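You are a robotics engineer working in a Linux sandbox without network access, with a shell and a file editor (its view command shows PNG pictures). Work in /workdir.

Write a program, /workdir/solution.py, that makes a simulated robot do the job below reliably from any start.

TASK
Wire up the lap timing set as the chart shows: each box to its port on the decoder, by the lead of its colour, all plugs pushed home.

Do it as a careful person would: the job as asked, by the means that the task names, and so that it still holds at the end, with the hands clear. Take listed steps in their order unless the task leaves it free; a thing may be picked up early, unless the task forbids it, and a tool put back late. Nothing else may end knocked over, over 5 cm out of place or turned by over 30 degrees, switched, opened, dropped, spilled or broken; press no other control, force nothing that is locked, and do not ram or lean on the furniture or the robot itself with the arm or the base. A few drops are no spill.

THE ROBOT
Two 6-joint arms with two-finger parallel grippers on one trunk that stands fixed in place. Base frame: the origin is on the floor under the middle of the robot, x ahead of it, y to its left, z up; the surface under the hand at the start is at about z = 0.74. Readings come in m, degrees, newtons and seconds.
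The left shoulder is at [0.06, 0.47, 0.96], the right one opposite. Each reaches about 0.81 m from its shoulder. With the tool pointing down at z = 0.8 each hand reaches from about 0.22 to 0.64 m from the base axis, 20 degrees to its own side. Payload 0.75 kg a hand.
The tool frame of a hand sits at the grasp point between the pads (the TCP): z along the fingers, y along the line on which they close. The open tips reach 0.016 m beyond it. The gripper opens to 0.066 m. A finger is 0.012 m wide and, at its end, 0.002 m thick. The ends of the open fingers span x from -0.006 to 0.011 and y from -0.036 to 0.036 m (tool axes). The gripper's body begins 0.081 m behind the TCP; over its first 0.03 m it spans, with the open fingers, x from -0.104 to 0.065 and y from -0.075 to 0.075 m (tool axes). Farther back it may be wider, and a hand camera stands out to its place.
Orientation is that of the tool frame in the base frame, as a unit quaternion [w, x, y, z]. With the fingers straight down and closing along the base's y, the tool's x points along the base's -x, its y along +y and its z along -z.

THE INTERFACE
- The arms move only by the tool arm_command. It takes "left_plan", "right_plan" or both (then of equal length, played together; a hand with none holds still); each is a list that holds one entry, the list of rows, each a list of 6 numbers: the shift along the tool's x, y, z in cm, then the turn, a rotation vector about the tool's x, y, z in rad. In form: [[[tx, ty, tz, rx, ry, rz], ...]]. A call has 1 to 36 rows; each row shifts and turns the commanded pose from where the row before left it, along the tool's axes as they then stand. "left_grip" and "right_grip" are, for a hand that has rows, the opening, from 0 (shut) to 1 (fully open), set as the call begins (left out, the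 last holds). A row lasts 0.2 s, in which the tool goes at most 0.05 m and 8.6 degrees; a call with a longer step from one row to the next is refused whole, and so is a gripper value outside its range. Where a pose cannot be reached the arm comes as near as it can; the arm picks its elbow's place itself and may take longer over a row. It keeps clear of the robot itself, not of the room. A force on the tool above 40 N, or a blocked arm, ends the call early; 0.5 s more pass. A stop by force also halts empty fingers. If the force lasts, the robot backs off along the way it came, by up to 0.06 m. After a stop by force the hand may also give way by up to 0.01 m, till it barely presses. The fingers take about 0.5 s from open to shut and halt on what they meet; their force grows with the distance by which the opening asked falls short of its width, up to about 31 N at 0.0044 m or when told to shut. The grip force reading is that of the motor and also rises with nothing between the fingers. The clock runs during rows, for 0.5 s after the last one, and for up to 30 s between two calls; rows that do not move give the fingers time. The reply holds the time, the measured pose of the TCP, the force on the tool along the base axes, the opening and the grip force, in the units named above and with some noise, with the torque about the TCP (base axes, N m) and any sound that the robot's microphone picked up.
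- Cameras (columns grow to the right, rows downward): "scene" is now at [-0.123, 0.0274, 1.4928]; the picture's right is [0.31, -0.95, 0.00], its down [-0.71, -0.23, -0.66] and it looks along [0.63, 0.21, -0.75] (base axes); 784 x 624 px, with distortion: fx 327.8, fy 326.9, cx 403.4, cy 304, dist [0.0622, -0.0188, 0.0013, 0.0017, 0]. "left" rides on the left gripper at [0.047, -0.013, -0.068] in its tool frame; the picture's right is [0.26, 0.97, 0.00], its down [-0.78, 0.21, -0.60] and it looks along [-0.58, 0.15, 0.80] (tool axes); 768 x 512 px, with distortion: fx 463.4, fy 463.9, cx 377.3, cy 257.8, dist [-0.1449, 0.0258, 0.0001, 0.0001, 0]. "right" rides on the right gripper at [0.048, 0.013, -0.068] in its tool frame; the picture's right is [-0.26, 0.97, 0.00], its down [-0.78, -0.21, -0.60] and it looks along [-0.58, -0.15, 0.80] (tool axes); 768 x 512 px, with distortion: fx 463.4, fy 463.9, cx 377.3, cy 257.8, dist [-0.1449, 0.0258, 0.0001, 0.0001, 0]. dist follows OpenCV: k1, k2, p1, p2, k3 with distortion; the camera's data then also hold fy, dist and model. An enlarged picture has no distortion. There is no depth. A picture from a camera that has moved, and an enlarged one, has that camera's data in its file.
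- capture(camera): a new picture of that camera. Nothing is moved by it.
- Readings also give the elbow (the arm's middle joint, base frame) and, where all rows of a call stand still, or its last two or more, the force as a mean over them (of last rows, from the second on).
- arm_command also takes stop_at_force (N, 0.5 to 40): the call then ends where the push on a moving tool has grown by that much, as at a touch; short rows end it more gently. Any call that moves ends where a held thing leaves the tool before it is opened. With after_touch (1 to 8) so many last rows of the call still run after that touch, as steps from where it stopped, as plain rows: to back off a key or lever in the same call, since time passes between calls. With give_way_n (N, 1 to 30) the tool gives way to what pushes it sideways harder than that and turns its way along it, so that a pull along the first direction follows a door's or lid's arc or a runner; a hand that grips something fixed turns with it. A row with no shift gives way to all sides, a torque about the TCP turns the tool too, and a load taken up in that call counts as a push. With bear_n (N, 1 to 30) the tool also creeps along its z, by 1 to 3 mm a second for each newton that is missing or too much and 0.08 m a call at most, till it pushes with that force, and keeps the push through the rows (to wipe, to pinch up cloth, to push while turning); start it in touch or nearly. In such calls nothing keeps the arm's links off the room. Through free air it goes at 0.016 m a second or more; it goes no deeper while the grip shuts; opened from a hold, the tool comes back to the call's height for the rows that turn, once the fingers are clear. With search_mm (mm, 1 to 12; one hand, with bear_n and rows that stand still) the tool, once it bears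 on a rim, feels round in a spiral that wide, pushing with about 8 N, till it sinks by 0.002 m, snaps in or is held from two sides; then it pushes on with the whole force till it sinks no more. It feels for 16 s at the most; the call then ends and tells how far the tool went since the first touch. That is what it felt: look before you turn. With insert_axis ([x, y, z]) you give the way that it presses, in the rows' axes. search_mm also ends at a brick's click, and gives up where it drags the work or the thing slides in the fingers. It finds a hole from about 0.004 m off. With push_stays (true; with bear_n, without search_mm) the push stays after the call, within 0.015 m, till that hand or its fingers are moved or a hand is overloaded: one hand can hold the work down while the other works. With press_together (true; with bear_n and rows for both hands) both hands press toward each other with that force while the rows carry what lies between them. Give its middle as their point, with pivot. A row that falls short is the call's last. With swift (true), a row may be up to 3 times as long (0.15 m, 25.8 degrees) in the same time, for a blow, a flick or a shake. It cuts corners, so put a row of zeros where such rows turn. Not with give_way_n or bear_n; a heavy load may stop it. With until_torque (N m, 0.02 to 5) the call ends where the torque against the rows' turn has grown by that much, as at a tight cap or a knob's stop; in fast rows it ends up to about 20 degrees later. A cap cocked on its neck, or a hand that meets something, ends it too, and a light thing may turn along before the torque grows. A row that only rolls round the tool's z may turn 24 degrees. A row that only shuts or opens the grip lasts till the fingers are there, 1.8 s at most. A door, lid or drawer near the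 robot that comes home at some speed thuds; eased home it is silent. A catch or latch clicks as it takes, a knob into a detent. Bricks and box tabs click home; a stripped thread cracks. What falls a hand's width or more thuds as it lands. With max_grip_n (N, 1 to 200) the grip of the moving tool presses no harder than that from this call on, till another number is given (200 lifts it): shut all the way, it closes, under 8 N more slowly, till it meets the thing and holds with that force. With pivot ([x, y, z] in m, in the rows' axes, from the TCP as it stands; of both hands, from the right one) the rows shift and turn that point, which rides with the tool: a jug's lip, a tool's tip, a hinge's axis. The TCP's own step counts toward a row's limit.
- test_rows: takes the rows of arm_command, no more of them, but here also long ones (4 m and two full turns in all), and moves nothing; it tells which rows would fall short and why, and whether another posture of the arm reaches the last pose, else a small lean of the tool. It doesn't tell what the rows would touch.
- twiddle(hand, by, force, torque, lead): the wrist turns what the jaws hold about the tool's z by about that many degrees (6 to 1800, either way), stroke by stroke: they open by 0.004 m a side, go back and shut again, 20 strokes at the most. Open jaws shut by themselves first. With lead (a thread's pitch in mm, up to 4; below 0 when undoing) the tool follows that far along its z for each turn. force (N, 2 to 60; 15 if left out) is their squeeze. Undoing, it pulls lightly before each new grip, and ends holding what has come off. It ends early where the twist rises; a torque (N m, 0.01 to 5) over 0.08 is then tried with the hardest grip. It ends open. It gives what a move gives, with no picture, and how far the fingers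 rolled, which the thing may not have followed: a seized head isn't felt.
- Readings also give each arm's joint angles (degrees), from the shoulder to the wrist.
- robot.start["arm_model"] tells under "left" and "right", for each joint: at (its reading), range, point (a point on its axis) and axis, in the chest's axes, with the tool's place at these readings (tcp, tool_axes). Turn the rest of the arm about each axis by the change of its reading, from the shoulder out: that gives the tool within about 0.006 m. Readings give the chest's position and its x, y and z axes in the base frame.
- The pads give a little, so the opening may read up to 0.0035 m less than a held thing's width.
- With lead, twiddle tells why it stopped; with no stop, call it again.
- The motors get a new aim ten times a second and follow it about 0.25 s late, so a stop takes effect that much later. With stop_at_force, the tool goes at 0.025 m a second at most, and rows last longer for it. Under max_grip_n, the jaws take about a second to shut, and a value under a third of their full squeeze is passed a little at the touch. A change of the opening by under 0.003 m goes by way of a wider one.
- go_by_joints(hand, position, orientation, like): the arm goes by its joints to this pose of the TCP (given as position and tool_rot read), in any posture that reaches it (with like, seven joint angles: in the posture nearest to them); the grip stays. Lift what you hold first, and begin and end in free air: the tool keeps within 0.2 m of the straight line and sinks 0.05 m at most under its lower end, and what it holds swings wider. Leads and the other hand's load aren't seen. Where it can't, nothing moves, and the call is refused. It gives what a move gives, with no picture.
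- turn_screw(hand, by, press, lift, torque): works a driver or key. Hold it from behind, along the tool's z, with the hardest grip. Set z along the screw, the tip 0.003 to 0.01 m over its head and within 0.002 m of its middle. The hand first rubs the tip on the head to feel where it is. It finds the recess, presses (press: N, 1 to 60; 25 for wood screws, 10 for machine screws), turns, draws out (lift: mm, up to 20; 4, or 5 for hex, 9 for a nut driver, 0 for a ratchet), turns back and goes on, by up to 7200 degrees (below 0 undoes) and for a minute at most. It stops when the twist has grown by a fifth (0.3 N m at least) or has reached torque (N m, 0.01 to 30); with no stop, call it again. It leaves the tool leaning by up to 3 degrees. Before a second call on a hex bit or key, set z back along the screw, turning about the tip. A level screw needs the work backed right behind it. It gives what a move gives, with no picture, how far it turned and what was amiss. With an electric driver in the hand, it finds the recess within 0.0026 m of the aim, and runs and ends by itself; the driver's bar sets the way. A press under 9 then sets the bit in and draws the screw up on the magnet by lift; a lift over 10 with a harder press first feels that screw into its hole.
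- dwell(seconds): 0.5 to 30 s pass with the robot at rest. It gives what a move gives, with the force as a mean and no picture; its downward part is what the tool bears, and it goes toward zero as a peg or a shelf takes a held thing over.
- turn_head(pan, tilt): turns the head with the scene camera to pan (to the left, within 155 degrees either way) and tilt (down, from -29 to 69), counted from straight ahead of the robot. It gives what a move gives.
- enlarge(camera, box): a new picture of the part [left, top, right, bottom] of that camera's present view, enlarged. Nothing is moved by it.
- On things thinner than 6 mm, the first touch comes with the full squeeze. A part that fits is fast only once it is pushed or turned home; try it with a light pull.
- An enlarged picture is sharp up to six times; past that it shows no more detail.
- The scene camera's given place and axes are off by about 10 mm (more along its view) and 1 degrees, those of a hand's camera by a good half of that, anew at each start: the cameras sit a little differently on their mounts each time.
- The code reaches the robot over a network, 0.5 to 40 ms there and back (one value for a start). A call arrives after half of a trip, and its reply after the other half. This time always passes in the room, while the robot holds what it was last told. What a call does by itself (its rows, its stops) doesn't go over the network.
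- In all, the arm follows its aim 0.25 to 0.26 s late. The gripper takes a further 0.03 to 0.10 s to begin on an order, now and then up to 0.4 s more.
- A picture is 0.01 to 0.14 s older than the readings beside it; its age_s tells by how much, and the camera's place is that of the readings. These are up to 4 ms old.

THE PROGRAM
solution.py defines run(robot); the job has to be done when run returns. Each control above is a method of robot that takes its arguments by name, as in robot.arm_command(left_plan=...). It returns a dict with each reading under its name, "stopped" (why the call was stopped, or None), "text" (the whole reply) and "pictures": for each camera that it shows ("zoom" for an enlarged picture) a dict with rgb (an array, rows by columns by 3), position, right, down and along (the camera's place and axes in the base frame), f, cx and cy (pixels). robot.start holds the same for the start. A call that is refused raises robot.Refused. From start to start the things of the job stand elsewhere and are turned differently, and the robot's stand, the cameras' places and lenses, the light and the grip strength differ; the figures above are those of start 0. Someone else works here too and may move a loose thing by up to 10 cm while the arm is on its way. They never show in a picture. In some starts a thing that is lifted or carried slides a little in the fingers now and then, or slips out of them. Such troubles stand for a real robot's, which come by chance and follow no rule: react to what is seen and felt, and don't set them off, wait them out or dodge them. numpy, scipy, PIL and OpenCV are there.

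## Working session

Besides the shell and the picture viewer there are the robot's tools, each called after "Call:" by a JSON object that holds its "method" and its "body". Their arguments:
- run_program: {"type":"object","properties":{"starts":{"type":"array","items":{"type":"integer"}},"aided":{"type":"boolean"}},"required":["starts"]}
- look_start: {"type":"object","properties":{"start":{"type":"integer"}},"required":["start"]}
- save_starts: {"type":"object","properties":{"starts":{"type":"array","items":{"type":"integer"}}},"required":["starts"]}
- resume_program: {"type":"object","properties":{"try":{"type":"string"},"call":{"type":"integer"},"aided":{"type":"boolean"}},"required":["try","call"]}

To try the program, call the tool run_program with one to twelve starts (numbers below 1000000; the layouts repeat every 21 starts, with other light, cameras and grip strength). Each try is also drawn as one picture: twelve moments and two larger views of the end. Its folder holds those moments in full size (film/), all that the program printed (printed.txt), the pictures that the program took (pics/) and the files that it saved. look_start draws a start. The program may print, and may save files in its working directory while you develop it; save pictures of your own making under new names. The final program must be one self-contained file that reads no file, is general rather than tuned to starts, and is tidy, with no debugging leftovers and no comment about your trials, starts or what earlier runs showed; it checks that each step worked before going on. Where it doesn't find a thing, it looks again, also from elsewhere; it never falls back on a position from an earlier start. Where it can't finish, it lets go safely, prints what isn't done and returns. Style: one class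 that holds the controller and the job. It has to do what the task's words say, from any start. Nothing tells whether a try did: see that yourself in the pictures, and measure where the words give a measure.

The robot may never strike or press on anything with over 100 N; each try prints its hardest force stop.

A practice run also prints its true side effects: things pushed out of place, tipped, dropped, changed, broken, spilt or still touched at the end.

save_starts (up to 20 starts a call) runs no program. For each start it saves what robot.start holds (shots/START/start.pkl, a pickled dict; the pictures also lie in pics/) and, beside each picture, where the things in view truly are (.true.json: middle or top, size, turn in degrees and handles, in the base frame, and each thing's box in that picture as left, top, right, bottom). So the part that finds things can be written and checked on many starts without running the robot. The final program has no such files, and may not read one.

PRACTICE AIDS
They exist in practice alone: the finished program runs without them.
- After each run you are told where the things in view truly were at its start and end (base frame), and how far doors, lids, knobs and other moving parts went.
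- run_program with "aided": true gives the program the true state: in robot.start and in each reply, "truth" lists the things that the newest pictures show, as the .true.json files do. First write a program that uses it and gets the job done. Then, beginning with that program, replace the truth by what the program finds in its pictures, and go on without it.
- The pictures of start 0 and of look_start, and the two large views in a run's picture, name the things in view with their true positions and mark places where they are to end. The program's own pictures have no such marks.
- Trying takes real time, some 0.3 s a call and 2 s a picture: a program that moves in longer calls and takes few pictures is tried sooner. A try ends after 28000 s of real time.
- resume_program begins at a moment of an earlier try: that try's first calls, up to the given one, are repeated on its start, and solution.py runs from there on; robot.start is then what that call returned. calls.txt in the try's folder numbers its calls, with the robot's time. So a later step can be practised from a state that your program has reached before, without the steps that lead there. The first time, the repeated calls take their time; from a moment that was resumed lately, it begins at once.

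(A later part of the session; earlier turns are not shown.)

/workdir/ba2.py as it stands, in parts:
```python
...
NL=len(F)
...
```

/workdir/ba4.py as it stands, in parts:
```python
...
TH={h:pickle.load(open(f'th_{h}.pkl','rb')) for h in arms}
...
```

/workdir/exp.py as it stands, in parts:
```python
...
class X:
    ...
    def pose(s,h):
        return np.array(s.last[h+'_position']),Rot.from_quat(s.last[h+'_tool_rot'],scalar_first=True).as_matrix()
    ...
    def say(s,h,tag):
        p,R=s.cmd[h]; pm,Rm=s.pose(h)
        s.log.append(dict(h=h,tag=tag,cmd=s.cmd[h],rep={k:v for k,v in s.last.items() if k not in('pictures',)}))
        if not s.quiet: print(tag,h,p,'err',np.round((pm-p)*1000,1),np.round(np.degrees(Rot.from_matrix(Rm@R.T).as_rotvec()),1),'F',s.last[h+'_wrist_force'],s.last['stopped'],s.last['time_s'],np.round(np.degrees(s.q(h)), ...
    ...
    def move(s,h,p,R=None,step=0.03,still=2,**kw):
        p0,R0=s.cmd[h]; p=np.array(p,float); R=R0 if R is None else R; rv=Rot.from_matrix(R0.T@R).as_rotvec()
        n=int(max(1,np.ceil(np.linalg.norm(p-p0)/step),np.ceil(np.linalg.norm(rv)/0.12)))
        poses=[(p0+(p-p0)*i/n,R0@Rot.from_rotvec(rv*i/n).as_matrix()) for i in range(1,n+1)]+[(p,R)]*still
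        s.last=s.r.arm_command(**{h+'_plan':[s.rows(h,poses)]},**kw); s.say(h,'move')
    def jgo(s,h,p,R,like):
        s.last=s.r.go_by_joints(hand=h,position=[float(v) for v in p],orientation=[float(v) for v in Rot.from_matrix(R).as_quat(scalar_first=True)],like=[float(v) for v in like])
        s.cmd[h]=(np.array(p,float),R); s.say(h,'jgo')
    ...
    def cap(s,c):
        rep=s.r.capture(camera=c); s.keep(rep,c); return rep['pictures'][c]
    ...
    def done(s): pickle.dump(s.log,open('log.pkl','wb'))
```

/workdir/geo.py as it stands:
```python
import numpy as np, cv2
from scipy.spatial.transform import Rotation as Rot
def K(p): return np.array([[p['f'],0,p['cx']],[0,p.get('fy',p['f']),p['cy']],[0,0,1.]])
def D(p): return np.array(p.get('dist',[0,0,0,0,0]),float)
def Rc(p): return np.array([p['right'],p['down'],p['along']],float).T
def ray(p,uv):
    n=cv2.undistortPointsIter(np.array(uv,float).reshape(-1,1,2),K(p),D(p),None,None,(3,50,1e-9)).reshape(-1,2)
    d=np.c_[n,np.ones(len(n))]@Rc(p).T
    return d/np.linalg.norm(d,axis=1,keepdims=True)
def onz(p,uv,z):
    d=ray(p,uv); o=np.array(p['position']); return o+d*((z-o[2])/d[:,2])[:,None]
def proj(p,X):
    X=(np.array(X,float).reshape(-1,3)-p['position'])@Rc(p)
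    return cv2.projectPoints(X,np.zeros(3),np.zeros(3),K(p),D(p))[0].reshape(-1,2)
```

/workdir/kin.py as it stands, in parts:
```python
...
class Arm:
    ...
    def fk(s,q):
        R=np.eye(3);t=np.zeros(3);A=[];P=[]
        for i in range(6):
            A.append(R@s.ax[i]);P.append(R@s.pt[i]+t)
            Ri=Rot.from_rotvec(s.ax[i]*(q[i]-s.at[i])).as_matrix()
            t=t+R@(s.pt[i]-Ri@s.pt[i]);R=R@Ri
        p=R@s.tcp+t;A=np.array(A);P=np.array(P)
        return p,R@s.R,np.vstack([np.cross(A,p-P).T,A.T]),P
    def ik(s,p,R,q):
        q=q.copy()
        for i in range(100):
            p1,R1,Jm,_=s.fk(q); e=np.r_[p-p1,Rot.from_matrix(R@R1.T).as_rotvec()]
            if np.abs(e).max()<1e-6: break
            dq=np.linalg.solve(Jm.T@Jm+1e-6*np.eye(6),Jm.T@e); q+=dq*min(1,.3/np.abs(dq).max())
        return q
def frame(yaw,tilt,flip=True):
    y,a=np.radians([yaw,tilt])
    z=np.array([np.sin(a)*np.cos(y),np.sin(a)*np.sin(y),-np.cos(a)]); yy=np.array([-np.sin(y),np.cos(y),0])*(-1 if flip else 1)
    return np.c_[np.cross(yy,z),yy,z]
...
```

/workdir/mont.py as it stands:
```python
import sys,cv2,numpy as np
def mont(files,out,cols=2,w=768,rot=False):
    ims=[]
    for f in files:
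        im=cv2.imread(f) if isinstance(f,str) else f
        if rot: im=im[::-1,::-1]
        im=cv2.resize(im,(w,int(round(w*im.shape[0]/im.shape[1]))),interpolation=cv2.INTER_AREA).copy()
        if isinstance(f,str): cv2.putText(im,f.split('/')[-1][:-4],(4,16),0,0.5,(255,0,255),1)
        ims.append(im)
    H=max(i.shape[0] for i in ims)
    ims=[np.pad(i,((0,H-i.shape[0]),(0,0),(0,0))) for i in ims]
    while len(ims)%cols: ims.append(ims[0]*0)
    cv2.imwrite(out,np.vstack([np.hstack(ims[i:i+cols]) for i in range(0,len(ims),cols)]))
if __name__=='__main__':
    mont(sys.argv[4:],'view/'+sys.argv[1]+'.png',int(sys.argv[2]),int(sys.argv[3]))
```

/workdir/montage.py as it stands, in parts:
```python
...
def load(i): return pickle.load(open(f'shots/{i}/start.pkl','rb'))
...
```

```bash
cd /workdir; cat gl.py; cat ba2.py; cat ba4.py; cat km2.py; cat pk.py; cat solution.py
```

```text
import pickle,numpy as np,cv2
np.set_printoptions(precision=2,suppress=True,linewidth=200)
ims=pickle.load(open('labels.pkl','rb')); TXT='LOOP POWER LOOP POWER BOARD LIGHTS HORN BOARD LIGHTS HORN'.split(); S=.05
inst={}; lab=[]
for i,(im,t) in enumerate(zip(ims,TXT)):
    g=cv2.GaussianBlur(im.astype(np.float32).mean(2),(0,0),1.5); 
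    if i in(0,9): g=-g
    k=np.ones((1,121),np.uint8); lo=cv2.blur(cv2.morphologyEx(g,cv2.MORPH_OPEN,k),(61,15)); th=g-lo
    hi=cv2.blur(cv2.dilate(th,np.ones((41,161),np.uint8)),(61,21)); m=((th>.5*hi)&(hi>8)).astype(np.uint8); m[:440]=0; m[900:]=0
    n,l,st,ce=cv2.connectedComponentsWithStats(m)
    ids=sorted([j for j in range(1,n) if st[j,3]>220 and abs(ce[j,0]-640)<(480 if 2<=i<=6 else 600)],key=lambda j:ce[j,0]); assert len(ids)==len(t),(i,len(ids))
    flat=[j for j,c in zip(ids,t) if c not in 'OGS']; top=np.median([st[j,1] for j in flat])-.5; bot=np.median([st[j,1]+st[j,3] for j in flat])-.5; H=bot-top
    lab.append((H,bot,[ce[j] for j in ids]))
    for j,c in zip(ids,t): inst.setdefault(c,[]).append((i,l==j,H,bot,st[j,0]-.5,ce[j]))
    gg=g[160-100:161+100,640-170:641+170]; gg=-gg if i in(0,9) else gg
    print(i,t,'cap %.2f base %.2f'%(H*S,-(bot-160)*S),'prof',[int(v) for v in gg[100,170::8]][:21])
GL={};CE={}
for c,v in inst.items():
    i,m,H,bot,x0,ce=sorted(v,key=lambda e:[1,7,8,9,0,2,4,3,5,6].index(e[0]))[0]
    big=cv2.resize(cv2.GaussianBlur(m.astype(np.float32),(0,0),1.5),None,fx=3,fy=3)>.5
    cs,_=cv2.findContours(big.astype(np.uint8),cv2.RETR_LIST,cv2.CHAIN_APPROX_NONE); polys=[]
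    for k in sorted(cs,key=lambda k:-len(k)):
        a=(cv2.approxPolyDP(k,H*3*.019,True)[:,0]+.5)/3-.5
        a=np.round(np.c_[a[:,0]-x0,bot-a[:,1]]/H*100).astype(int)
        for ax in(0,1):
            for e in range(len(a)):
                if 0<abs(a[e,ax]-a[e-1,ax])<=1 and abs(a[e,1-ax]-a[e-1,1-ax])>7: a[e,ax]=a[e-1,ax]
        polys.append(a)
    GL[c]=polys; cv=np.zeros((1300,1100),np.uint8); cv2.fillPoly(cv,[p*10+100 for p in polys],1); M=cv2.moments(cv); CE[c]=(np.array([M['m10'],M['m01']])/M['m00']-100)/10
    print(f'    "{c}": "'+' | '.join(' '.join(f'{x},{y}' for x,y in p) for p in polys)+'",')
W={}
for i,((H,bot,ces),t) in enumerate(zip(lab,TXT)):
    W.setdefault(t,[]).append((i,H*S,np.array([(ce[0]-640)*S-CE[c][0]*H*S/100 for ce,c in zip(ces,t)]),np.array([-(ce[1]-160)*S-CE[c][1]*H*S/100 for ce,c in zip(ces,t)])))
for t,v in W.items():
    o=np.round(np.mean([x/H*100 for i,H,x,y in v],0)).astype(int); print(t,o.tolist())
    for i,H,x,y in v:
        k,b=np.polyfit(o/100,x,1); print('  ',i,'H %.2f k %.2f b %.2f'%(H,k,b),x-H*o/100,y)
from ba1 import *
from scipy.optimize import least_squares
M=cv2.imread('mosaic0.png')[...,::-1]
def hp(im):
    g=cv2.cvtColor(np.ascontiguousarray(im),cv2.COLOR_RGB2GRAY).astype(np.float32); g=np.log(g+15); return cv2.GaussianBlur(g,(0,0),1.0)-cv2.GaussianBlur(g,(0,0),8)
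G=hp(M)
PORT=[239,781,1322,1523,1723,1924,2124,2583,2994,3330]
WORD=[(162,321,4),(672,890,5),(1258,1389,4),(1442,1602,5),(1644,1803,5),(1844,2003,6),(2053,2193,4),(2478,2688,5),(2894,3095,6),(3244,3414,4)]
words=[(a-8,255,b+8,348) for a,b,n in WORD]
F=[]
for a,b,n in WORD:
    for i in range(n): F.append((int(a+(b-a)*i/n)-7,260,int(a+(b-a)*(i+1)/n)+7,345))
NL=len(F)
for i,c in enumerate(PORT): w=38 if i in(4,7) else 24; F.append((c-w,177,c+w+1,226))
for a in list(range(1228,1800,49))+[655,735,800,850]: F.append((a-5,30,a+60,108))
for a in (2061,2126,2191): F.append((a-22,40,a+23,85))
for a in (2425,2525,2625,2680): F.append((a,2,a+70,95))
FC=np.array([[(f[0]+f[2]-1)/2,(f[1]+f[3]-1)/2] for f in F]); FX=world(FC[:,0],FC[:,1])
def match(p,boxes,rad,thr):
    out=[]
    for i,b in enumerate(boxes):
        c=np.array([(b[0]+b[2]-1)/2,(b[1]+b[3]-1)/2]); uv=fproj(p,world(*c)[None])[0]
        if not(0<uv[0]<p['rgb'].shape[1] and 0<uv[1]<p['rgb'].shape[0]): continue
        m=rad+16; im,ok=rect(p,(b[0]-m,b[1]-m,b[2]+m,b[3]+m)); g=hp(im)[16:-16,16:-16]
        S=cv2.matchTemplate(g,G[b[1]:b[3],b[0]:b[2]],cv2.TM_CCOEFF_NORMED); _,s,_,(x,y)=cv2.minMaxLoc(S)
        if s<thr or x in(0,2*rad) or y in(0,2*rad) or not ok[16+y:16+y+b[3]-b[1],16+x:16+x+b[2]-b[0]].all(): continue
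        d=lambda a,b_,c_:.5*(a-c_)/(a-2*b_+c_)
        q=c+[x-rad+d(*S[y,x-1:x+2]),y-rad+d(*S[y-1:y+2,x])]
        out.append((i,world(*c),fproj(p,world(*q)[None])[0],s))
    return out
def pnp(p0,ms,x,sig):
    X=np.array([m[1] for m in ms]);U=np.array([m[2] for m in ms]); sig=sig*p0['f']/463
    o=least_squares(lambda x:np.r_[((fproj(cam(p0,x),X)-U)/sig).ravel(),x[:3]/.06,x[3:]/.02],x,loss='soft_l1',x_scale=.01); return o.x,np.sqrt(np.mean(o.fun[:-6]**2))*sig
def register(p0,x0=np.zeros(6)):
    best=None
    for dz in (0,-.012,.012):
        x=x0+[0,0,0,dz,0,0]
        ms=match(cam(p0,x),words,110,.42)
        if not ms: continue
        x,_=pnp(p0,ms,x,1.5)
        for rad,thr in((14,.5),(8,.6),(4,.7),(3,.75)):
            ms=match(cam(p0,x),F,rad,thr)
            if len(ms)<3: break
            x,e=pnp(p0,ms,x,.3)
        if len(ms)>=4 and (best is None or len(ms)>len(best[1])): best=(x,ms,e)
        if best and len(best[1])>=8: break
    return best
if __name__=='__main__':
    out={}
    for n in range(1,56):
        r=L(6,n); p=r['pic']; b=register(p,np.array([0.0123,0.0053,0.0088,0.0094,-0.0095,-0.0059]) if n<4 else np.zeros(6))
        if b: out[n]=b
        print(n,end=' ') if not b else None
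    print('failed'); print({n:(len(b[1]),round(b[2],2)) for n,b in out.items()}.__repr__().replace('np.float64',''))
    pickle.dump(out,open('reg6.pkl','wb'))
from ba2 import *; from kin import Arm,J as JI; from montage import load
xs,d=pickle.load(open('ba6.pkl','rb')); reg=pickle.load(open('reg6.pkl','rb'))
s=load(0); arms={h:Arm(s['arm_model'][h]) for h in('left','right')}
TH={h:pickle.load(open(f'th_{h}.pkl','rb')) for h in arms}
def prior(r,h):
    q=np.radians(np.array(r['state'][h+'_joint angles'])[JI]); p,R,Jm,P=arms[h].fk(q); c=r['pic']['position']; th=TH[h]
    return np.vstack([Jm[3:],np.cross(Jm[3:].T,c-P).T])@th[:6]+np.r_[R@th[6:9],R@th[9:12]]+th[24:]
def refined(n):
    r=L(6,n); h='left' if n<30 else 'right'; x0=prior(r,h); p=r['pic']; x=x0
    for rad,thr in((10,.6),(4,.7),(3,.7)):
        ms=match(cam(p,x),F,rad,thr); X=(FX+d)[[m[0] for m in ms]]; U=np.array([m[2] for m in ms])
        x=least_squares(lambda x:np.r_[((fproj(cam(p,x),X)-U)/(.15*p['f']/463)).ravel(),(x-x0)[:3]/.002,(x-x0)[3:]/.001],x,loss='soft_l1',x_scale=.001).x
    return cam(p,x)
if __name__=='__main__':
    TXT='LOOP POWER LOOP POWER BOARD LIGHTS HORN BOARD LIGHTS HORN'.split(); PIC=[5,7,9,11,13,39,37,35,33,31]
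    out=[];S=.00005
    for i,(t,n) in enumerate(zip(TXT,PIC)):
        p=refined(n); P=(FX+d)[NL+i].copy(); dx=P[0]-XF
        u,v=np.meshgrid(np.arange(-640,641)*S,-np.arange(-160,801)*S)
        X=np.stack([np.where(v>-.01,P[0],XF),P[1]-u,P[2]+v],-1); uv=fproj(p,X).astype(np.float32)
        im=cv2.remap(p['rgb'],uv[...,0],uv[...,1],cv2.INTER_CUBIC); out.append(im)
    pickle.dump(out,open('labels.pkl','wb'))
    from mont import mont; mont([o[...,::-1] for o in out],'view/a.png',5,380)
    # plugs rectified
    tr=pickle.load(open('runs/003_start0/20_right.pkl','rb'))['truth']; ims=[]
    for n,name,k in((23,'yellow plug',0),(24,'yellow plug',1),(25,'white plug',0),(26,'white plug',1),(44,'green plug',0),(45,'green plug',1),(54,'blue plug',0),(19,'red plug',1)):
        h='left' if n<30 else 'right'; r=L(6,n); p=cam(r['pic'],prior(r,h)); t=[t for t in tr if t['name']==name][k]; a=np.radians(t['yaw']+90)
        u,v=np.meshgrid(np.arange(-400,401)*1e-4,np.arange(-130,131)*1e-4)
        X=np.array(t['centre'])+u[...,None]*[np.cos(a),np.sin(a),0]+v[...,None]*[np.sin(a),-np.cos(a),0]; uv=fproj(p,X).astype(np.float32)
        im=cv2.remap(p['rgb'],uv[...,0],uv[...,1],cv2.INTER_CUBIC); im[::50,::50]=255; ims.append(im[...,::-1]); print(name,p['position']-t['centre'])
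    mont(ims,'view/b.png',2,801)
from ba2 import *; from kin import Arm,J as JI; from montage import load
xs,d=pickle.load(open('ba6.pkl','rb')); reg=pickle.load(open('reg6.pkl','rb'))
s=load(0); g=np.array([0,0,-1.])
for h,ns in(('left',range(4,30)),('right',range(30,56))):
    a=Arm(s['arm_model'][h]); rows=[]
    for n in ns:
        r=L(6,n)
        if n not in xs or 'dist' not in r['pic'] or n==40: continue
        q=np.radians(np.array(r['state'][h+'_joint angles'])[JI]); p,R,Jm,P=a.fk(q); c=r['pic']['position']
        Jc=np.vstack([Jm[3:],np.cross(Jm[3:].T,c-P).T])
        tq=np.zeros(6)
        for m,x,k in((.8,(P[1]+P[2])/2,2),(.6,P[3],3),(.4,P[4],4),(.8,p-.11*R[:,2]-.01*R[:,0],6)):
            tq[:k]+=m*9.81*np.einsum('ij,ij->i',Jm[3:].T,np.cross(x-P,g))[:k]
        X=(FX+d)[[m[0] for m in reg[n][1]]]; f=lambda x:fproj(cam(r['pic'],x),X).ravel()/.15
        Jp=np.array([(f(xs[n]+e)-f(xs[n]))/1e-6 for e in np.eye(6)*1e-6]).T
        rows.append((n,q,Jc,R,tq,xs[n],np.linalg.inv(Jp.T@Jp)))
    for useg in(0,1):
        def A(r):
            Z=np.zeros((3,3)); return np.hstack([r[2],np.block([[r[3],Z],[Z,r[3]]]),r[2]*r[4]*useg,r[2]*np.tanh(r[4]/.05)*useg,np.eye(6)])
        Ws=[np.linalg.inv(np.linalg.cholesky(r[6]+r[2]@r[2].T*np.radians(.1)**2+np.diag([0,0,0,1,1,1])*1e-4**2)) for r in rows]
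        pr=np.r_[[.04]*6,[.01]*3,[.005]*3,[.02]*6,[.01]*6,[.003]*3,[.002]*3]
        AA=np.vstack([W@A(r) for W,r in zip(Ws,rows)]+[np.diag(1/pr)]); b=np.concatenate([W@r[5] for W,r in zip(Ws,rows)]+[np.zeros(30)])
        th=np.linalg.lstsq(AA,b,rcond=None)[0]; E=np.array([r[5]-A(r)@th for r in rows])
        if not useg: pickle.dump(th,open(f'th_{h}.pkl','wb'))
        print(h,'off',np.degrees(th[:6]),'mount',np.degrees(th[6:9]),th[9:12]*1000,'\n comp',np.degrees(th[12:18]),'play',np.degrees(th[18:24]),'chi',np.std(AA@th-b))
    for r,e in zip(rows,E): print(r[0],np.round(np.degrees(e[:3]),2),np.round(e[3:]*1000,1),'sd',np.round(np.degrees(np.sqrt(np.diag(r[6])[:3])),2))
import pickle,glob,sys,cv2
from mont import mont
def L(run,n):
    f=glob.glob(f'/workdir/runs/{run:03d}_*/{n:02d}_*.pkl')[0]; r=pickle.load(open(f,'rb')); r['pic']=list(r['pictures'].values())[0]; return r
if __name__=='__main__':
    run,cols,w=map(int,sys.argv[1:4]); ims=[]
    for n in sys.argv[4:]:
        im=L(run,int(n))['pic']['rgb'][...,::-1].copy(); cv2.putText(im,n,(4,20),0,0.7,(255,0,255),2); ims.append(im)
    mont(ims,'view/a.png',cols,w)
import sys; sys.path.insert(0,'/workdir')
from exp import *
from geo import proj
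def run(robot):
    j=X(robot); j.quiet=True
    j.move('left',[0.3,0.42,1.0],frame(0,20,False)); j.move('right',[0.3,-0.42,1.0],frame(0,20,False))
    robot.turn_head(pan=0,tilt=48)
    j.zoom('scene',[220,230,560,430])
    for x0 in (225,325,425): j.zoom('scene',[x0,225,x0+131,329])
    for h,sg,ys in(('left',1,[.413,.279,.15,.10,.05]),('right',-1,[-.352,-.268,-.164,-.05,0])):
        j.move(h,[0.42,ys[0],0.86],frame(0,45,False))
        for y in ys:
            j.move(h,[0.46,y,0.815],frame(0,45,False)); p=j.cap(h)
            u,v=proj(p,[.527,y,.767])[0]; v=max(v,112); j.zoom(h,[u-165,v-110,u+165,v+110])
        for x,y,z,yaw in[(.36,.05,.88,0),(.36,.15,.88,-15),(.36,.25,.88,0),(.36,.35,.88,-15)]:
            j.move(h,[x,y*sg,z],frame(yaw*sg,35,False)); j.cap(h)
        j.jgo(h,[0.45,0.2*sg,0.88],frame(0,40),[50,30,0,100,110,-30,110])
        for x,y,z,yaw,t in[(.45,.2,.88,0,40),(.47,.40,.84,0,40),(.47,.40,.80,15,40),(.47,.28,.80,0,40),(.47,.28,.83,25,40),(.47,.15,.80,0,40),(.47,.15,.83,30,40),(.47,.05,.80,0,40),(.47,.0,.80,0,40),(.47,.02,.83,-30,40),(.46,.1,.86,0,48),(.48,.16,.80,0,32)]:
            j.move(h,[x,y*sg,z],frame(yaw*sg,t)); j.cap(h)
        j.move(h,[0.35,0.35*sg,0.98],frame(15*sg,40))
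    j.done()
```

```bash
cd /workdir; cat ba1.py | head -30; python3 -c "
from ba4 import *
print((FX+d)[NL:NL+10]); 
tr=pickle.load(open('runs/003_start0/20_right.pkl','rb'))['truth']
for t in tr: print(t)
print(TH['left'][24:],TH['right'][24:])
s=load(0); print(s['arm_model']['left']); print(s['arm_model']['right']); print(s.keys())
"; cat runs/006_start0/calls.txt | head -5; ls runs/006_start0 | tail -12
```

```text
from geo import *; from pk import L
import pickle
np.set_printoptions(precision=3,suppress=True,linewidth=200)
def cam(p,x):
    q=dict(p); R=Rot.from_rotvec(x[:3]).as_matrix()
    for k in('right','down','along'): q[k]=R@p[k]
    q['position']=p['position']+x[3:]; return q
RES=.00025; U0,U1,V0,V1=-.48,.41,.735,.835; XF=.527
def fproj(p,X):
    c=(X-p['position'])@Rc(p); z=np.maximum(c[...,2],1e-3); x,y=c[...,0]/z,c[...,1]/z; k=D(p); r2=x*x+y*y; g=1+k[0]*r2+k[1]*r2*r2
    uv=np.stack([p['f']*(x*g+2*k[2]*x*y+k[3]*(r2+2*x*x))+p['cx'],p.get('fy',p['f'])*(y*g+k[2]*(r2+2*y*y)+2*k[3]*x*y)+p['cy']],-1)
    uv[(r2>2.2)|(c[...,2]<1e-3)]=-1e4; return uv
def world(c,r): return np.stack([np.full(np.shape(c),XF),-(U0+np.asarray(c)*RES),V1-np.asarray(r)*RES],-1)
def rect(p,box=None):
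    c0,r0,c1,r1=box or (0,0,int((U1-U0)/RES),int((V1-V0)/RES))
    c,r=np.meshgrid(np.arange(c0,c1),np.arange(r0,r1)); uv=fproj(p,world(c,r)).astype(np.float32)
    H,W=p['rgb'].shape[:2]
    return cv2.remap(p['rgb'],uv[...,0],uv[...,1],cv2.INTER_CUBIC),(uv[...,0]>1)&(uv[...,0]<W-2)&(uv[...,1]>1)&(uv[...,1]<H-2)
if __name__=='__main__':
    x=np.array([0.0123,0.0053,0.0088,0.0094,-0.0095,-0.0059]); M=None
    for n in (1,3,2):
        im,ok=rect(cam(L(6,n)['pic'],x)); M=im if M is None else np.where(ok[...,None],im,M)
    cv2.imwrite('mosaic0.png',M[...,::-1]); cv2.imwrite('view/a.png',np.vstack([M[:,:1779],M[:,1779:3558]])[...,::-1])
[[ 0.527  0.42   0.785]
 [ 0.527  0.284  0.785]
 [ 0.527  0.149  0.785]
 [ 0.527  0.099  0.785]
 [ 0.527  0.049  0.785]
 [ 0.527 -0.001  0.785]
 [ 0.527 -0.051  0.785]
 [ 0.527 -0.166  0.785]
 [ 0.527 -0.268  0.785]
 [ 0.527 -0.353  0.785]]
{'name': 'yellow lead', 'centre': [0.354, 0.204, 0.743], 'corners': [[0.449, 0.207, 0.746], [0.329, 0.271, 0.742], [0.296, 0.161, 0.742], [0.429, 0.146, 0.746]], 'top_z': 0.746}
{'name': 'yellow plug', 'centre': [0.48, 0.197, 0.747], 'size': [0.014, 0.014, 0.07], 'yaw': -108.0, 'tilt': 90, 'foot_top_z': [0.74, 0.754]}
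{'name': 'yellow plug', 'centre': [0.46, 0.136, 0.747], 'size': [0.014, 0.014, 0.07], 'yaw': -108.0, 'tilt': 90, 'foot_top_z': [0.74, 0.754]}
{'name': 'red lead', 'centre': [0.273, 0.373, 0.742], 'corners': [[0.367, 0.361, 0.746], [0.353, 0.423, 0.746], [0.213, 0.409, 0.74], [0.241, 0.31, 0.742]], 'top_z': 0.746}
{'name': 'red plug', 'centre': [0.376, 0.428, 0.747], 'size': [0.014, 0.014, 0.05], 'yaw': -78.0, 'tilt': 90, 'foot_top_z': [0.74, 0.754]}
{'name': 'red plug', 'centre': [0.389, 0.366, 0.747], 'size': [0.014, 0.014, 0.05], 'yaw': -78.0, 'tilt': 90, 'foot_top_z': [0.74, 0.754]}
{'name': 'blue lead', 'centre': [0.282, -0.127, 0.743], 'corners': [[0.377, -0.136, 0.747], [0.361, -0.074, 0.746], [0.221, -0.093, 0.741], [0.253, -0.19, 0.744]], 'top_z': 0.747}
{'name': 'blue plug', 'centre': [0.383, -0.069, 0.746], 'size': [0.016, 0.012, 0.049], 'yaw': -76.0, 'tilt': 90, 'foot_top_z': [0.74, 0.752]}
{'name': 'blue plug', 'centre': [0.399, -0.131, 0.746], 'size': [0.016, 0.012, 0.049], 'yaw': -77.0, 'tilt': 89, 'foot_top_z': [0.74, 0.753]}
{'name': 'green lead', 'centre': [0.342, -0.228, 0.743], 'corners': [[0.436, -0.244, 0.746], [0.424, -0.181, 0.746], [0.286, -0.18, 0.742], [0.306, -0.293, 0.742]], 'top_z': 0.746}
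{'name': 'green plug', 'centre': [0.449, -0.177, 0.747], 'size': [0.014, 0.014, 0.054], 'yaw': -79.0, 'tilt': 90, 'foot_top_z': [0.74, 0.754]}
{'name': 'green plug', 'centre': [0.46, -0.239, 0.747], 'size': [0.014, 0.014, 0.054], 'yaw': -80.0, 'tilt': 90, 'foot_top_z': [0.74, 0.754]}
{'name': 'white lead', 'centre': [0.344, 0.011, 0.743], 'corners': [[0.439, 0.007, 0.746], [0.42, 0.068, 0.746], [0.285, 0.051, 0.742], [0.317, -0.055, 0.742]], 'top_z': 0.746}
{'name': 'white plug', 'centre': [0.444, 0.075, 0.747], 'size': [0.014, 0.014, 0.054], 'yaw': -73.0, 'tilt': 90, 'foot_top_z': [0.74, 0.754]}
{'name': 'white plug', 'centre': [0.462, 0.014, 0.747], 'size': [0.014, 0.014, 0.054], 'yaw': -73.0, 'tilt': 90, 'foot_top_z': [0.74, 0.754]}
{'name': 'wiring chart', 'centre': [0.831, 0.016, 0.933], 'size': [0.42, 0.19, 0.385], 'yaw': -89.0, 'tilt': 0, 'foot_top_z': [0.74, 1.125]}
[-0.    -0.004  0.    -0.006  0.     0.001] [ 0.002 -0.    -0.    -0.005  0.001 -0.001]
{'at': [59.71, 9.34, 0.0, 72.7, 0.07, 98.55, 59.56], 'range': [[-175.0, 175.0], [-104.0, 70.0], [0.0, 0.0], [2.0, 178.0], [-175.0, 175.0], [-105.0, 126.0], [-175.0, 175.0]], 'point': [[0.06, 0.47, -0.048], [0.06, 0.47, 0.0], [0.06, 0.47, 0.0], [0.1142, 0.3772, 0.2864], [0.2141, 0.2062, 0.314], [0.2641, 0.1207, 0.3279], [0.2634, 0.1215, 0.2232]], 'axis': [[0.0, 0.0, -1.0], [0.8634, 0.5044, 0.0], [0.0, 0.0, 0.0], [0.8634, 0.5044, 0.0], [-0.4996, 0.8551, -0.1385], [0.8635, 0.5043, -0.0012], [0.0062, -0.0082, 0.9999]], 'slides': [False, False, False, False, False, False, False], 'tcp': [0.2629, 0.1223, 0.1282], 'tool_axes': [[-1.0, 0.0019, 0.0054], [0.002, 1.0, 0.0082], [-0.0054, 0.0082, -1.0]]}
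{'at': [53.46, 24.32, 0.0, 62.91, 0.01, 93.51, 53.2], 'range': [[-175.0, 175.0], [-104.0, 70.0], [0.0, 0.0], [2.0, 178.0], [-175.0, 175.0], [-105.0, 126.0], [-175.0, 175.0]], 'point': [[0.06, -0.47, -0.0481], [0.06, -0.47, 0.0], [0.06, -0.47, 0.0], [0.1659, -0.3272, 0.2489], [0.2848, -0.1667, 0.2585], [0.3443, -0.0864, 0.2634], [0.3435, -0.0875, 0.1586]], 'axis': [[0.0, 0.0, 1.0], [-0.8034, 0.5954, 0.0], [0.0, 0.0, 0.0], [-0.8034, 0.5954, 0.0], [0.5947, 0.8025, 0.0484], [-0.8034, 0.5954, 0.0002], [-0.0078, -0.0102, -0.9999]], 'slides': [False, False, False, False, False, False, False], 'tcp': [0.3428, -0.0885, 0.0636], 'tool_axes': [[-1.0, -0.0036, 0.0071], [-0.0037, 0.9999, -0.0102], [-0.007, -0.0102, -0.9999]]}
dict_keys(['stopped', 'text', 'time_s', 'left_position', 'left_tool_rot', 'left_wrist_force', 'left_wrist_torque', 'left_finger_gap', 'left_gripper_force', 'left_joint angles', 'left_elbow', 'right_position', 'right_tool_rot', 'right_wrist_force', 'right_wrist_torque', 'right_finger_gap', 'right_gripper_force', 'right_joint angles', 'right_elbow', 'chest position', 'chest axes', 'head pan, tilt', 'pictures', 'arm_model'])
1 3.2 s arm_command
2 6.5 s arm_command
3 7.7 s turn_head
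4 7.7 s enlarge
5 7.8 s enlarge
51_right.pkl
52_right.pkl
53_right.pkl
54_right.pkl
55_right.pkl
calls.txt
film
film.png
log.pkl
pics
printed.txt
solution.py
```

```bash
cd /workdir; cat > exp2.py <<'EOF'
from exp import *
TH={h:pickle.load(open(f'/workdir/th_{h}.pkl','rb')) for h in('left','right')}
rv=lambda R:Rot.from_matrix(R).as_rotvec()
class Y(X):
    def true(s,h):
        q=s.q(h); a=s.arm[h]; p,R=s.pose(h); p0,R0=a.fk(q)[:2]; p1,R1=a.fk(q+TH[h][:6])[:2]
        return p+p1-p0+TH[h][27:30],R1@R0.T@R
    def toread(s,h,p,R,q0=None):
        a=s.arm[h]; q=a.ik(np.array(p)-TH[h][27:30],R,s.q(h) if q0 is None else q0)-TH[h][:6]; return a.fk(q)[:2]
    def tgo(s,h,p,R,n=3,tol=.001,**kw):
        pr,Rr=s.toread(h,p,R); pm,Rm=s.pose(h); pc,Rc=s.cmd[h]
        far=np.linalg.norm(pr-pm)>.03
        for i in range(n):
            pm,Rm=s.pose(h); pc,Rc=s.cmd[h]
            if i==0 and far: s.move(h,pr+[0,0,.006],Rr,**kw)
            else: s.move(h,pc+pr-pm,Rr@Rm.T@Rc,**kw)
            pt,Rt=s.true(h); print('   true err',np.round((pt-p)*1000,1),np.round(np.degrees(rv(Rt@R.T)),1))
            if np.linalg.norm(pt-p)<tol: break
    def grip(s,h,v,**kw):
        s.last=s.r.arm_command(**{h+'_plan':[[[0]*6]*3],h+'_grip':v},**kw); s.say(h,'grip'); print('   gf',s.last[h+'_gripper_force'])
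    def text(s): print('   TEXT',' | '.join(l for l in s.last['text'].split('\n') if not l.startswith(('left_','right_','chest','head','time'))))
    def plugs(s,name):
        for t in s.r.capture(camera='scene').get('truth',[]):
            if t['name']==name: print('   ',t)
EOF
cat > solution.py <<'EOF'
import sys; sys.path.insert(0,'/workdir')
from exp2 import *
def run(robot):
    j=Y(robot); h='left'
    j.move('right',[0.3,-0.42,1.0],frame(0,20,False))
    robot.turn_head(pan=10,tilt=48)
    j.jgo(h,[0.42,0.2,0.88],frame(-18,40),[50,30,0,100,110,-30,110])
    d=np.array([np.cos(np.radians(-18)),np.sin(np.radians(-18)),0]); body=np.array([.48,.197,.747])-.01*d
    g=body-.007*d+[0,0,.008]; R=frame(-18,40)
    j.tgo(h,g+[0,0,.035],R,left_grip=.55); j.cap(h)
    j.tgo(h,g,R,n=4); j.cap(h)
    j.grip(h,0); j.cap(h); pt,Rt=j.true(h)
    tip=Rt.T@(body+.045*d-pt); ax=Rt.T@d; print('tip',tip,ax)
    j.tgo(h,g+[-.03,0,.06],R,n=1); j.cap(h); j.plugs('yellow plug')
    R=frame(0,40); port=np.array([.527,.42,.785])
    j.tgo(h,port-[.03,0,0]-R@tip,R,n=2); j.cap(h)
    j.tgo(h,port-[.005,0,0]-R@tip,R,n=4); j.cap(h); j.plugs('yellow plug')
    j.last=robot.arm_command(left_plan=[[[0]*6]*3],bear_n=15,search_mm=4,insert_axis=[float(v) for v in ax]); j.say(h,'search'); j.text()
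    pt,Rt=j.true(h); print('tip-port',pt+Rt@tip-port); j.cap(h); j.plugs('yellow plug')
    j.last=robot.arm_command(left_plan=[[[0]*6]*3]); j.say(h,'still'); j.text()
    j.done()
EOF
```

```text
(no output)
```

Call:
{"method": "run_program", "body": {"starts": [0], "aided": true}}

```text
start 0: the program ran to its end; ended at 36 s after 29 calls; force stops 0; side effects: tm loop lead a is still touched; picture: runs/007_start0/film.png
truly, at the start (base frame, m): yellow lead middle [0.354, 0.204, 0.743]; yellow plug middle [0.48, 0.197, 0.747], turned -108.0 degrees; yellow plug middle [0.46, 0.136, 0.747], turned -108.0 degrees; red lead middle [0.273, 0.373, 0.742]; red plug middle [0.376, 0.428, 0.747], turned -78.0 degrees; red plug middle [0.389, 0.366, 0.747], turned -78.0 degrees; blue lead middle [0.282, -0.127, 0.743]; blue plug middle [0.383, -0.069, 0.746], turned -76.0 degrees; blue plug middle [0.399, -0.131, 0.746], turned -77.0 degrees; green lead middle [0.342, -0.228, 0.743]; green plug middle [0.449, -0.177, 0.747], turned -79.0 degrees; green plug middle [0.46, -0.239, 0.747], turned -80.0 degrees; white lead middle [0.344, 0.011, 0.743]; white plug middle [0.444, 0.075, 0.747], turned -73.0 degrees; white plug middle [0.462, 0.014, 0.747], turned -73.0 degrees
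truly, at the end (base frame, m): yellow lead middle [0.389, 0.321, 0.753]; yellow plug middle [0.525, 0.42, 0.784], turned -90.0 degrees; yellow plug middle [0.456, 0.14, 0.747], turned -150.0 degrees; red lead middle [0.273, 0.373, 0.742]; red plug middle [0.376, 0.428, 0.747], turned -78.0 degrees; red plug middle [0.389, 0.366, 0.747], turned -78.0 degrees; blue lead middle [0.282, -0.127, 0.743]; blue plug middle [0.383, -0.069, 0.746], turned -76.0 degrees; blue plug middle [0.399, -0.131, 0.746], turned -77.0 degrees; green lead middle [0.342, -0.228, 0.743]; green plug middle [0.449, -0.177, 0.747], turned -79.0 degrees; green plug middle [0.46, -0.239, 0.747], turned -80.0 degrees; white lead middle [0.344, 0.011, 0.743]; white plug middle [0.444, 0.075, 0.747], turned -73.0 degrees; white plug middle [0.462, 0.014, 0.747], turned -73.0 degrees; lap sheet pack middle [0.83, 0.5, 0.762], turned -99.0 degrees
] err [ -5.6  -0.1 -11.9] [ 0.2  1.7 -0.5] F [9.8, -2.7, -6.0] None 20.4 [ 11.   19.8 138.2  21.7 -16.1 165.3] 0.0125
   true err [-5.6 -0.1 -6. ] [ 0.2  1.7 -0.5]
move left [0.4571 0.4159 0.8028] err [ -8.8   1.8 -14.1] [0.3 2.6 0.2] F [4.3, -0.6, -10.4] None 21.5 [ 11.   19.4 138.3  23.8 -16.7 164.3] 0.0125
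   true err [-3.2  2.  -2.3] [0.1 0.9 0.7]
move left [0.4852 0.414  0.805 ] err [-4.4 -0.8 -4.4] [ 0.1  0.7 -0. ] F [-11.4, 1.7, 3.8] None 22.7 [ 10.4  20.5 133.1  22.2 -15.4 164.2] 0.0125
   true err [ 4.3 -2.5  9.7] [-0.2 -1.9 -0.2]
move left [0.4809 0.4165 0.7954] err [-3.2 -0.7 -1.9] [-0.1  0.3 -0.4] F [-7.4, 0.7, 6.3] None 23.9 [  9.9  21.3 132.9  21.5 -14.4 164.6] 0.0123
   true err [ 1.3 -0.   2.6] [-0.3 -0.3 -0.4]
move left [0.4796 0.4164 0.7928] err [-4.1  1.1 -3.9] [-0.   0.7  0.2] F [-8.9, 3.0, 5.7] None 25.0 [ 10.1  21.9 132.8  25.3 -14.2 161.7] 0.0123
   true err [-1.   1.9 -2.1] [0.1 0.4 0.6]
move left [0.4806 0.4146 0.7949] err [-5.   0.7 -5.7] [0.2 1.  0.1] F [-6.3, 0.3, 2.7] None 26.1 [ 10.3  21.9 132.8  24.3 -14.2 162.1] 0.0123
   true err [-0.9 -0.4 -1.8] [ 0.3  0.3 -0.1]
    {'name': 'yellow plug', 'centre': [0.487, 0.42, 0.783], 'size': [0.014, 0.014, 0.07], 'yaw': -90.0, 'tilt': 90, 'foot_top_z': [0.776, 0.791]}
    {'name': 'yellow plug', 'centre': [0.456, 0.139, 0.747], 'size': [0.014, 0.014, 0.07], 'yaw': -146.0, 'tilt': 90, 'foot_top_z': [0.74, 0.754]}
search left [0.4806 0.4146 0.7949] err [33.9 -0.1 -4.8] [-0.4  3.   0.4] F [-3.5, -0.4, 5.8] stopped in row 3 (left hand): it sank and bears again, or is held from two sides; the commanded pose is now the measured one 35.1 [  8.9  25.3 123.2  40.5  -6.8 145.2] 0.0125
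   TEXT left joints allow a turn about the tool's z of: [320.0, -30.0] | the left tool went since the first touch: [0.0121, 0.0001, -0.0005] | heard: snap | stopped in row 3 (left hand): it sank and bears again, or is held from two sides; the commanded pose is now the measured one
tip-port [ 0.0323  0.0001 -0.0035]
    {'name': 'yellow plug', 'centre': [0.525, 0.42, 0.785], 'size': [0.014, 0.014, 0.07], 'yaw': -90.0, 'tilt': 91, 'foot_top_z': [0.776, 0.793]}
    {'name': 'yellow plug', 'centre': [0.456, 0.14, 0.747], 'size': [0.014, 0.014, 0.07], 'yaw': -150.0, 'tilt': 90, 'foot_top_z': [0.74, 0.754]}
still left [0.4806 0.4146 0.7949] err [33.7 -0.1 -4.7] [-0.4  3.   0.4] F [-2.1, 0.0, 4.5] None 36.2 [  8.9  25.3 123.3  40.3  -6.8 145.3] 0.0125
   TEXT left joints allow a turn about the tool's z of: [320.0, -30.0]
```

```bash
cd /workdir; head -40 runs/007_start0/printed.txt | cut -c1-220; ls runs/007_start0; python3 pk.py 7 3 600 0 1 2 3 5 6; python3 - <<'EOF'
import pickle
l=pickle.load(open('runs/007_start0/log.pkl','rb'))
r=[e for e in l if e['tag']=='search'][0]['rep']
for k,v in r.items():
    if k!='truth': print(k,':',v)
EOF
```

```text
move right [ 0.3  -0.42  1.  ] err [-1.2  4.1 -0.6] [ 0.6  0.3 -0.1] F [9.6, 4.8, 5.0] None 3.4 [ 17.  -33.4 134.1  -6.   60.4  19.2] 0.066
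jgo left [0.42 0.2  0.88] err [-0.4 -2.3 -0.2] [-0.3  0.1 -0.4] F [0.3, -1.9, 3.8] None 7.5 [ 44.2  11.3 123.1 117.1 -18.   82.2] 0.066
move left [0.468  0.1956 0.7947] err [-4.7  2.9 -6.9] [ 0.6  0.6 -0. ] F [-8.9, 6.3, 8.1] None 9.2 [ 38.8  29.4 116.8  74.3 -12.4 120.2] 0.0361
   true err [-4.8  3.1 -1. ] [ 0.7  0.7 -0. ]
move left [0.4727 0.1926 0.7955] err [-5.4  2.1 -6.2] [ 0.5  0.7 -0.1] F [-8.5, 5.5, 7.1] None 10.3 [ 38.7  29.7 116.1  71.6 -12.2 122.9] 0.0361
   true err [-0.7 -0.8  0.6] [-0.2  0.1 -0. ]
move left [0.4734 0.1935 0.7949] err [-4.3  2.7 -5.2] [ 0.4  0.7 -0.2] F [-8.6, 4.1, 7.3] None 11.4 [ 38.4  29.7 116.   70.9 -12.2 123.3] 0.0361
   true err [1.1 0.6 1. ] [-0.1  0.  -0.1]
move left [0.4675 0.1965 0.7589] err [-4.   2.5 -5.8] [ 0.2  0.7 -0.1] F [-3.5, 3.4, 5.9] None 12.7 [ 38.6  35.  116.   55.3 -14.  139.7] 0.0361
   true err [-4.   2.5  0.2] [ 0.2  0.7 -0.1]
move left [0.4714 0.194  0.7586] err [-5.5  3.3 -6.4] [ 0.6  0.9 -0.1] F [-8.9, 5.9, 8.9] None 13.8 [ 38.8  35.5 115.4  55.6 -14.7 139.4] 0.0361
   true err [-1.6  0.9 -0.7] [0.5 0.2 0. ]
move left [0.473  0.1931 0.7593] err [-5.5  2.5 -6. ] [ 0.7  0.7 -0.3] F [-8.9, 7.3, 7.5] None 15.0 [ 38.8  35.6 115.2  54.3 -14.7 140.7] 0.0361
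   true err [ 0.  -0.9  0.4] [ 0.1 -0.2 -0.1]
grip left [0.473  0.1931 0.7593] err [-4.5  3.  -5.9] [0.5 0.8 0. ] F [-8.5, 6.0, 5.7] None 16.3 [ 38.6  35.6 115.1  54.1 -14.7 141.1] 0.0125
   gf 30.4
tip [0.0334 0.0001 0.0393] [0.7646 0.0029 0.6445]
move left [0.4382 0.1953 0.8201] err [ -3.6   6.  -17.5] [1.4 1.5 0.3] F [10.4, -8.8, -8.6] None 17.8 [ 41.6  24.2 121.8  82.7 -13.9 114.1] 0.0125
   true err [ -3.8   6.2 -11.5] [1.4 1.6 0.3]
    {'name': 'yellow plug', 'centre': [0.446, 0.205, 0.795], 'size': [0.014, 0.014, 0.07], 'yaw': -108.0, 'tilt': 88, 'foot_top_z': [0.787, 0.804]}
    {'name': 'yellow plug', 'centre': [0.46, 0.136, 0.747], 'size': [0.014, 0.014, 0.07], 'yaw': -108.0, 'tilt': 90, 'foot_top_z': [0.74, 0.754]}
move left [0.4514 0.4159 0.7969] err [ -5.6  -0.1 -11.9] [ 0.2  1.7 -0.5] F [9.8, -2.7, -6.0] None 20.4 [ 11.   19.8 138.2  21.7 -16.1 165.3] 0.0125
   true err [-5.6 -0.1 -6. ] [ 0.2  1.7 -0.5]
move left [0.4571 0.4159 0.8028] err [ -8.8   1.8 -14.1] [0.3 2.6 0.2] F [4.3, -0.6, -10.4] None 21.5 [ 11.   19.4 138.3  23.8 -16.7 164.3] 0.0125
   true err [-3.2  2.  -2.3] [0.1 0.9 0.7]
move left [0.4852 0.414  0.805 ] err [-4.4 -0.8 -4.4] [ 0.1  0.7 -0. ] F [-11.4, 1.7, 3.8] None 22.7 [ 10.4  20.5 133.1  22.2 -15.4 164.2] 0.0125
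   true err [ 4.3 -2.5  9.7] [-0.2 -1.9 -0.2]
move left [0.4809 0.4165 0.7954] err [-3.2 -0.7 -1.9] [-0.1  0.3 -0.4] F [-7.4, 0.7, 6.3] None 23.9 [  9.9  21.3 132.9  21.5 -14.4 164.6] 0.0123
   true err [ 1.3 -0.   2.6] [-0.3 -0.3 -0.4]
move left [0.4796 0.4164 0.7928] err [-4.1  1.1 -3.9] [-0.   0.7  0.2] F [-8.9, 3.0, 5.7] None 25.0 [ 10.1  21.9 132.8  25.3 -14.2 161.7] 0.0123
   true err [-1.   1.9 -2.1] [0.1 0.4 0.6]
move left [0.4806 0.4146 0.7949] err [-5.   0.7 -5.7] [0.2 1.  0.1] F [-6.3, 0.3, 2.7] None 26.1 [ 10.3  21.9 132.8  24.3 -14.2 162.1] 0.0123
   true err [-0.9 -0.4 -1.8] [ 0.3  0.3 -0.1]
    {'name': 'yellow plug', 'centre': [0.487, 0.42, 0.783], 'size': [0.014, 0.014, 0.07], 'yaw': -90.0, 'tilt': 90, 'foot_top_z': [0.776, 0.791]}
    {'name': 'yellow plug', 'centre': [0.456, 0.139, 0.747], 'size': [0.014, 0.014, 0.07], 'yaw': -146.0, 'tilt': 90, 'foot_top_z': [0.74, 0.754]}
search left [0.4806 0.4146 0.7949] err [33.9 -0.1 -4.8] [-0.4  3.   0.4] F [-3.5, -0.4, 5.8] stopped in row 3 (left hand): it sank and bears again, or is held from two sides; the commanded pose is now the measured one 35
   TEXT left joints allow a turn about the tool's z of: [320.0, -30.0] | the left tool went since the first touch: [0.0121, 0.0001, -0.0005] | heard: snap | stopped in row 3 (left hand): it sank and bears again, or is he
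tip-port [ 0.0323  0.0001 -0.0035]
    {'name': 'yellow plug', 'centre': [0.525, 0.42, 0.785], 'size': [0.014, 0.014, 0.07], 'yaw': -90.0, 'tilt': 91, 'foot_top_z': [0.776, 0.793]}
    {'name': 'yellow plug', 'centre': [0.456, 0.14, 0.747], 'size': [0.014, 0.014, 0.07], 'yaw': -150.0, 'tilt': 90, 'foot_top_z': [0.74, 0.754]}
00_left.pkl
01_left.pkl
02_left.pkl
03_left.pkl
04_left.pkl
05_left.pkl
06_left.pkl
calls.txt
film
film.png
log.pkl
pics
printed.txt
solution.py
stopped : stopped in row 3 (left hand): it sank and bears again, or is held from two sides; the commanded pose is now the measured one
text : time_s: 35.1
left_position: [0.5145, 0.4145, 0.7901]
left_tool_rot: [0.003, 0.949, -0.016, 0.316]
left_wrist_force: [-3.5, -0.4, 5.8]
left_mean force: [-19.58, 2.03, 7.3]
left_wrist_torque: [0.04, -0.07, 0.15]
left_finger_gap: 0.0125
left_gripper_force: 30.4
left_joint angles: [8.9, 25.3, 0.0, 123.2, 40.5, -6.8, 145.2]
left_elbow: [0.24, 0.4421, 1.2061]
right_position: [0.2979, -0.4167, 0.9985]
right_tool_rot: [0.173, 0.002, 0.985, 0.005]
right_wrist_force: [-3.0, -0.3, -1.4]
right_mean force: [3.82, 1.62, -0.34]
right_wrist_torque: [0.01, -0.05, 0.03]
right_finger_gap: 0.066
right_gripper_force: 0.0
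right_joint angles: [16.8, -33.8, 0.0, 134.5, -5.9, 60.1, 19.2]
right_elbow: [-0.0522, -0.5041, 1.2421]
left joints allow a turn about the tool's z of: [320.0, -30.0]
the left tool went since the first touch: [0.0121, 0.0001, -0.0005]
chest position: [-0.0004, -0.0002, 0.9601]
chest axes: [[1.0, 0.0, 0.0005], [0.0, 1.0, 0.0001], [-0.0005, -0.0001, 1.0]]
head pan, tilt: [10.1, 47.9]
heard: snap
stopped in row 3 (left hand): it sank and bears again, or is held from two sides; the commanded pose is now the measured one
time_s : 35.1
left_position : [0.5145, 0.4145, 0.7901]
left_tool_rot : [0.003, 0.949, -0.016, 0.316]
left_wrist_force : [-3.5, -0.4, 5.8]
left_mean force : [-19.58, 2.03, 7.3]
left_wrist_torque : [0.04, -0.07, 0.15]
left_finger_gap : 0.0125
left_gripper_force : 30.4
left_joint angles : [8.9, 25.3, 0.0, 123.2, 40.5, -6.8, 145.2]
left_elbow : [0.24, 0.4421, 1.2061]
right_position : [0.2979, -0.4167, 0.9985]
right_tool_rot : [0.173, 0.002, 0.985, 0.005]
right_wrist_force : [-3.0, -0.3, -1.4]
right_mean force : [3.82, 1.62, -0.34]
right_wrist_torque : [0.01, -0.05, 0.03]
right_finger_gap : 0.066
right_gripper_force : 0.0
right_joint angles : [16.8, -33.8, 0.0, 134.5, -5.9, 60.1, 19.2]
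right_elbow : [-0.0522, -0.5041, 1.2421]
left joints allow a turn about the tool's z of : [320.0, -30.0]
the left tool went since the first touch : [0.0121, 0.0001, -0.0005]
chest position : [-0.0004, -0.0002, 0.9601]
chest axes : [[1.0, 0.0, 0.0005], [0.0, 1.0, 0.0001], [-0.0005, -0.0001, 1.0]]
head pan, tilt : [10.1, 47.9]
heard : snap
stopped in row 3 (left hand) : it sank and bears again, or is held from two sides; the commanded pose is now the measured one
```

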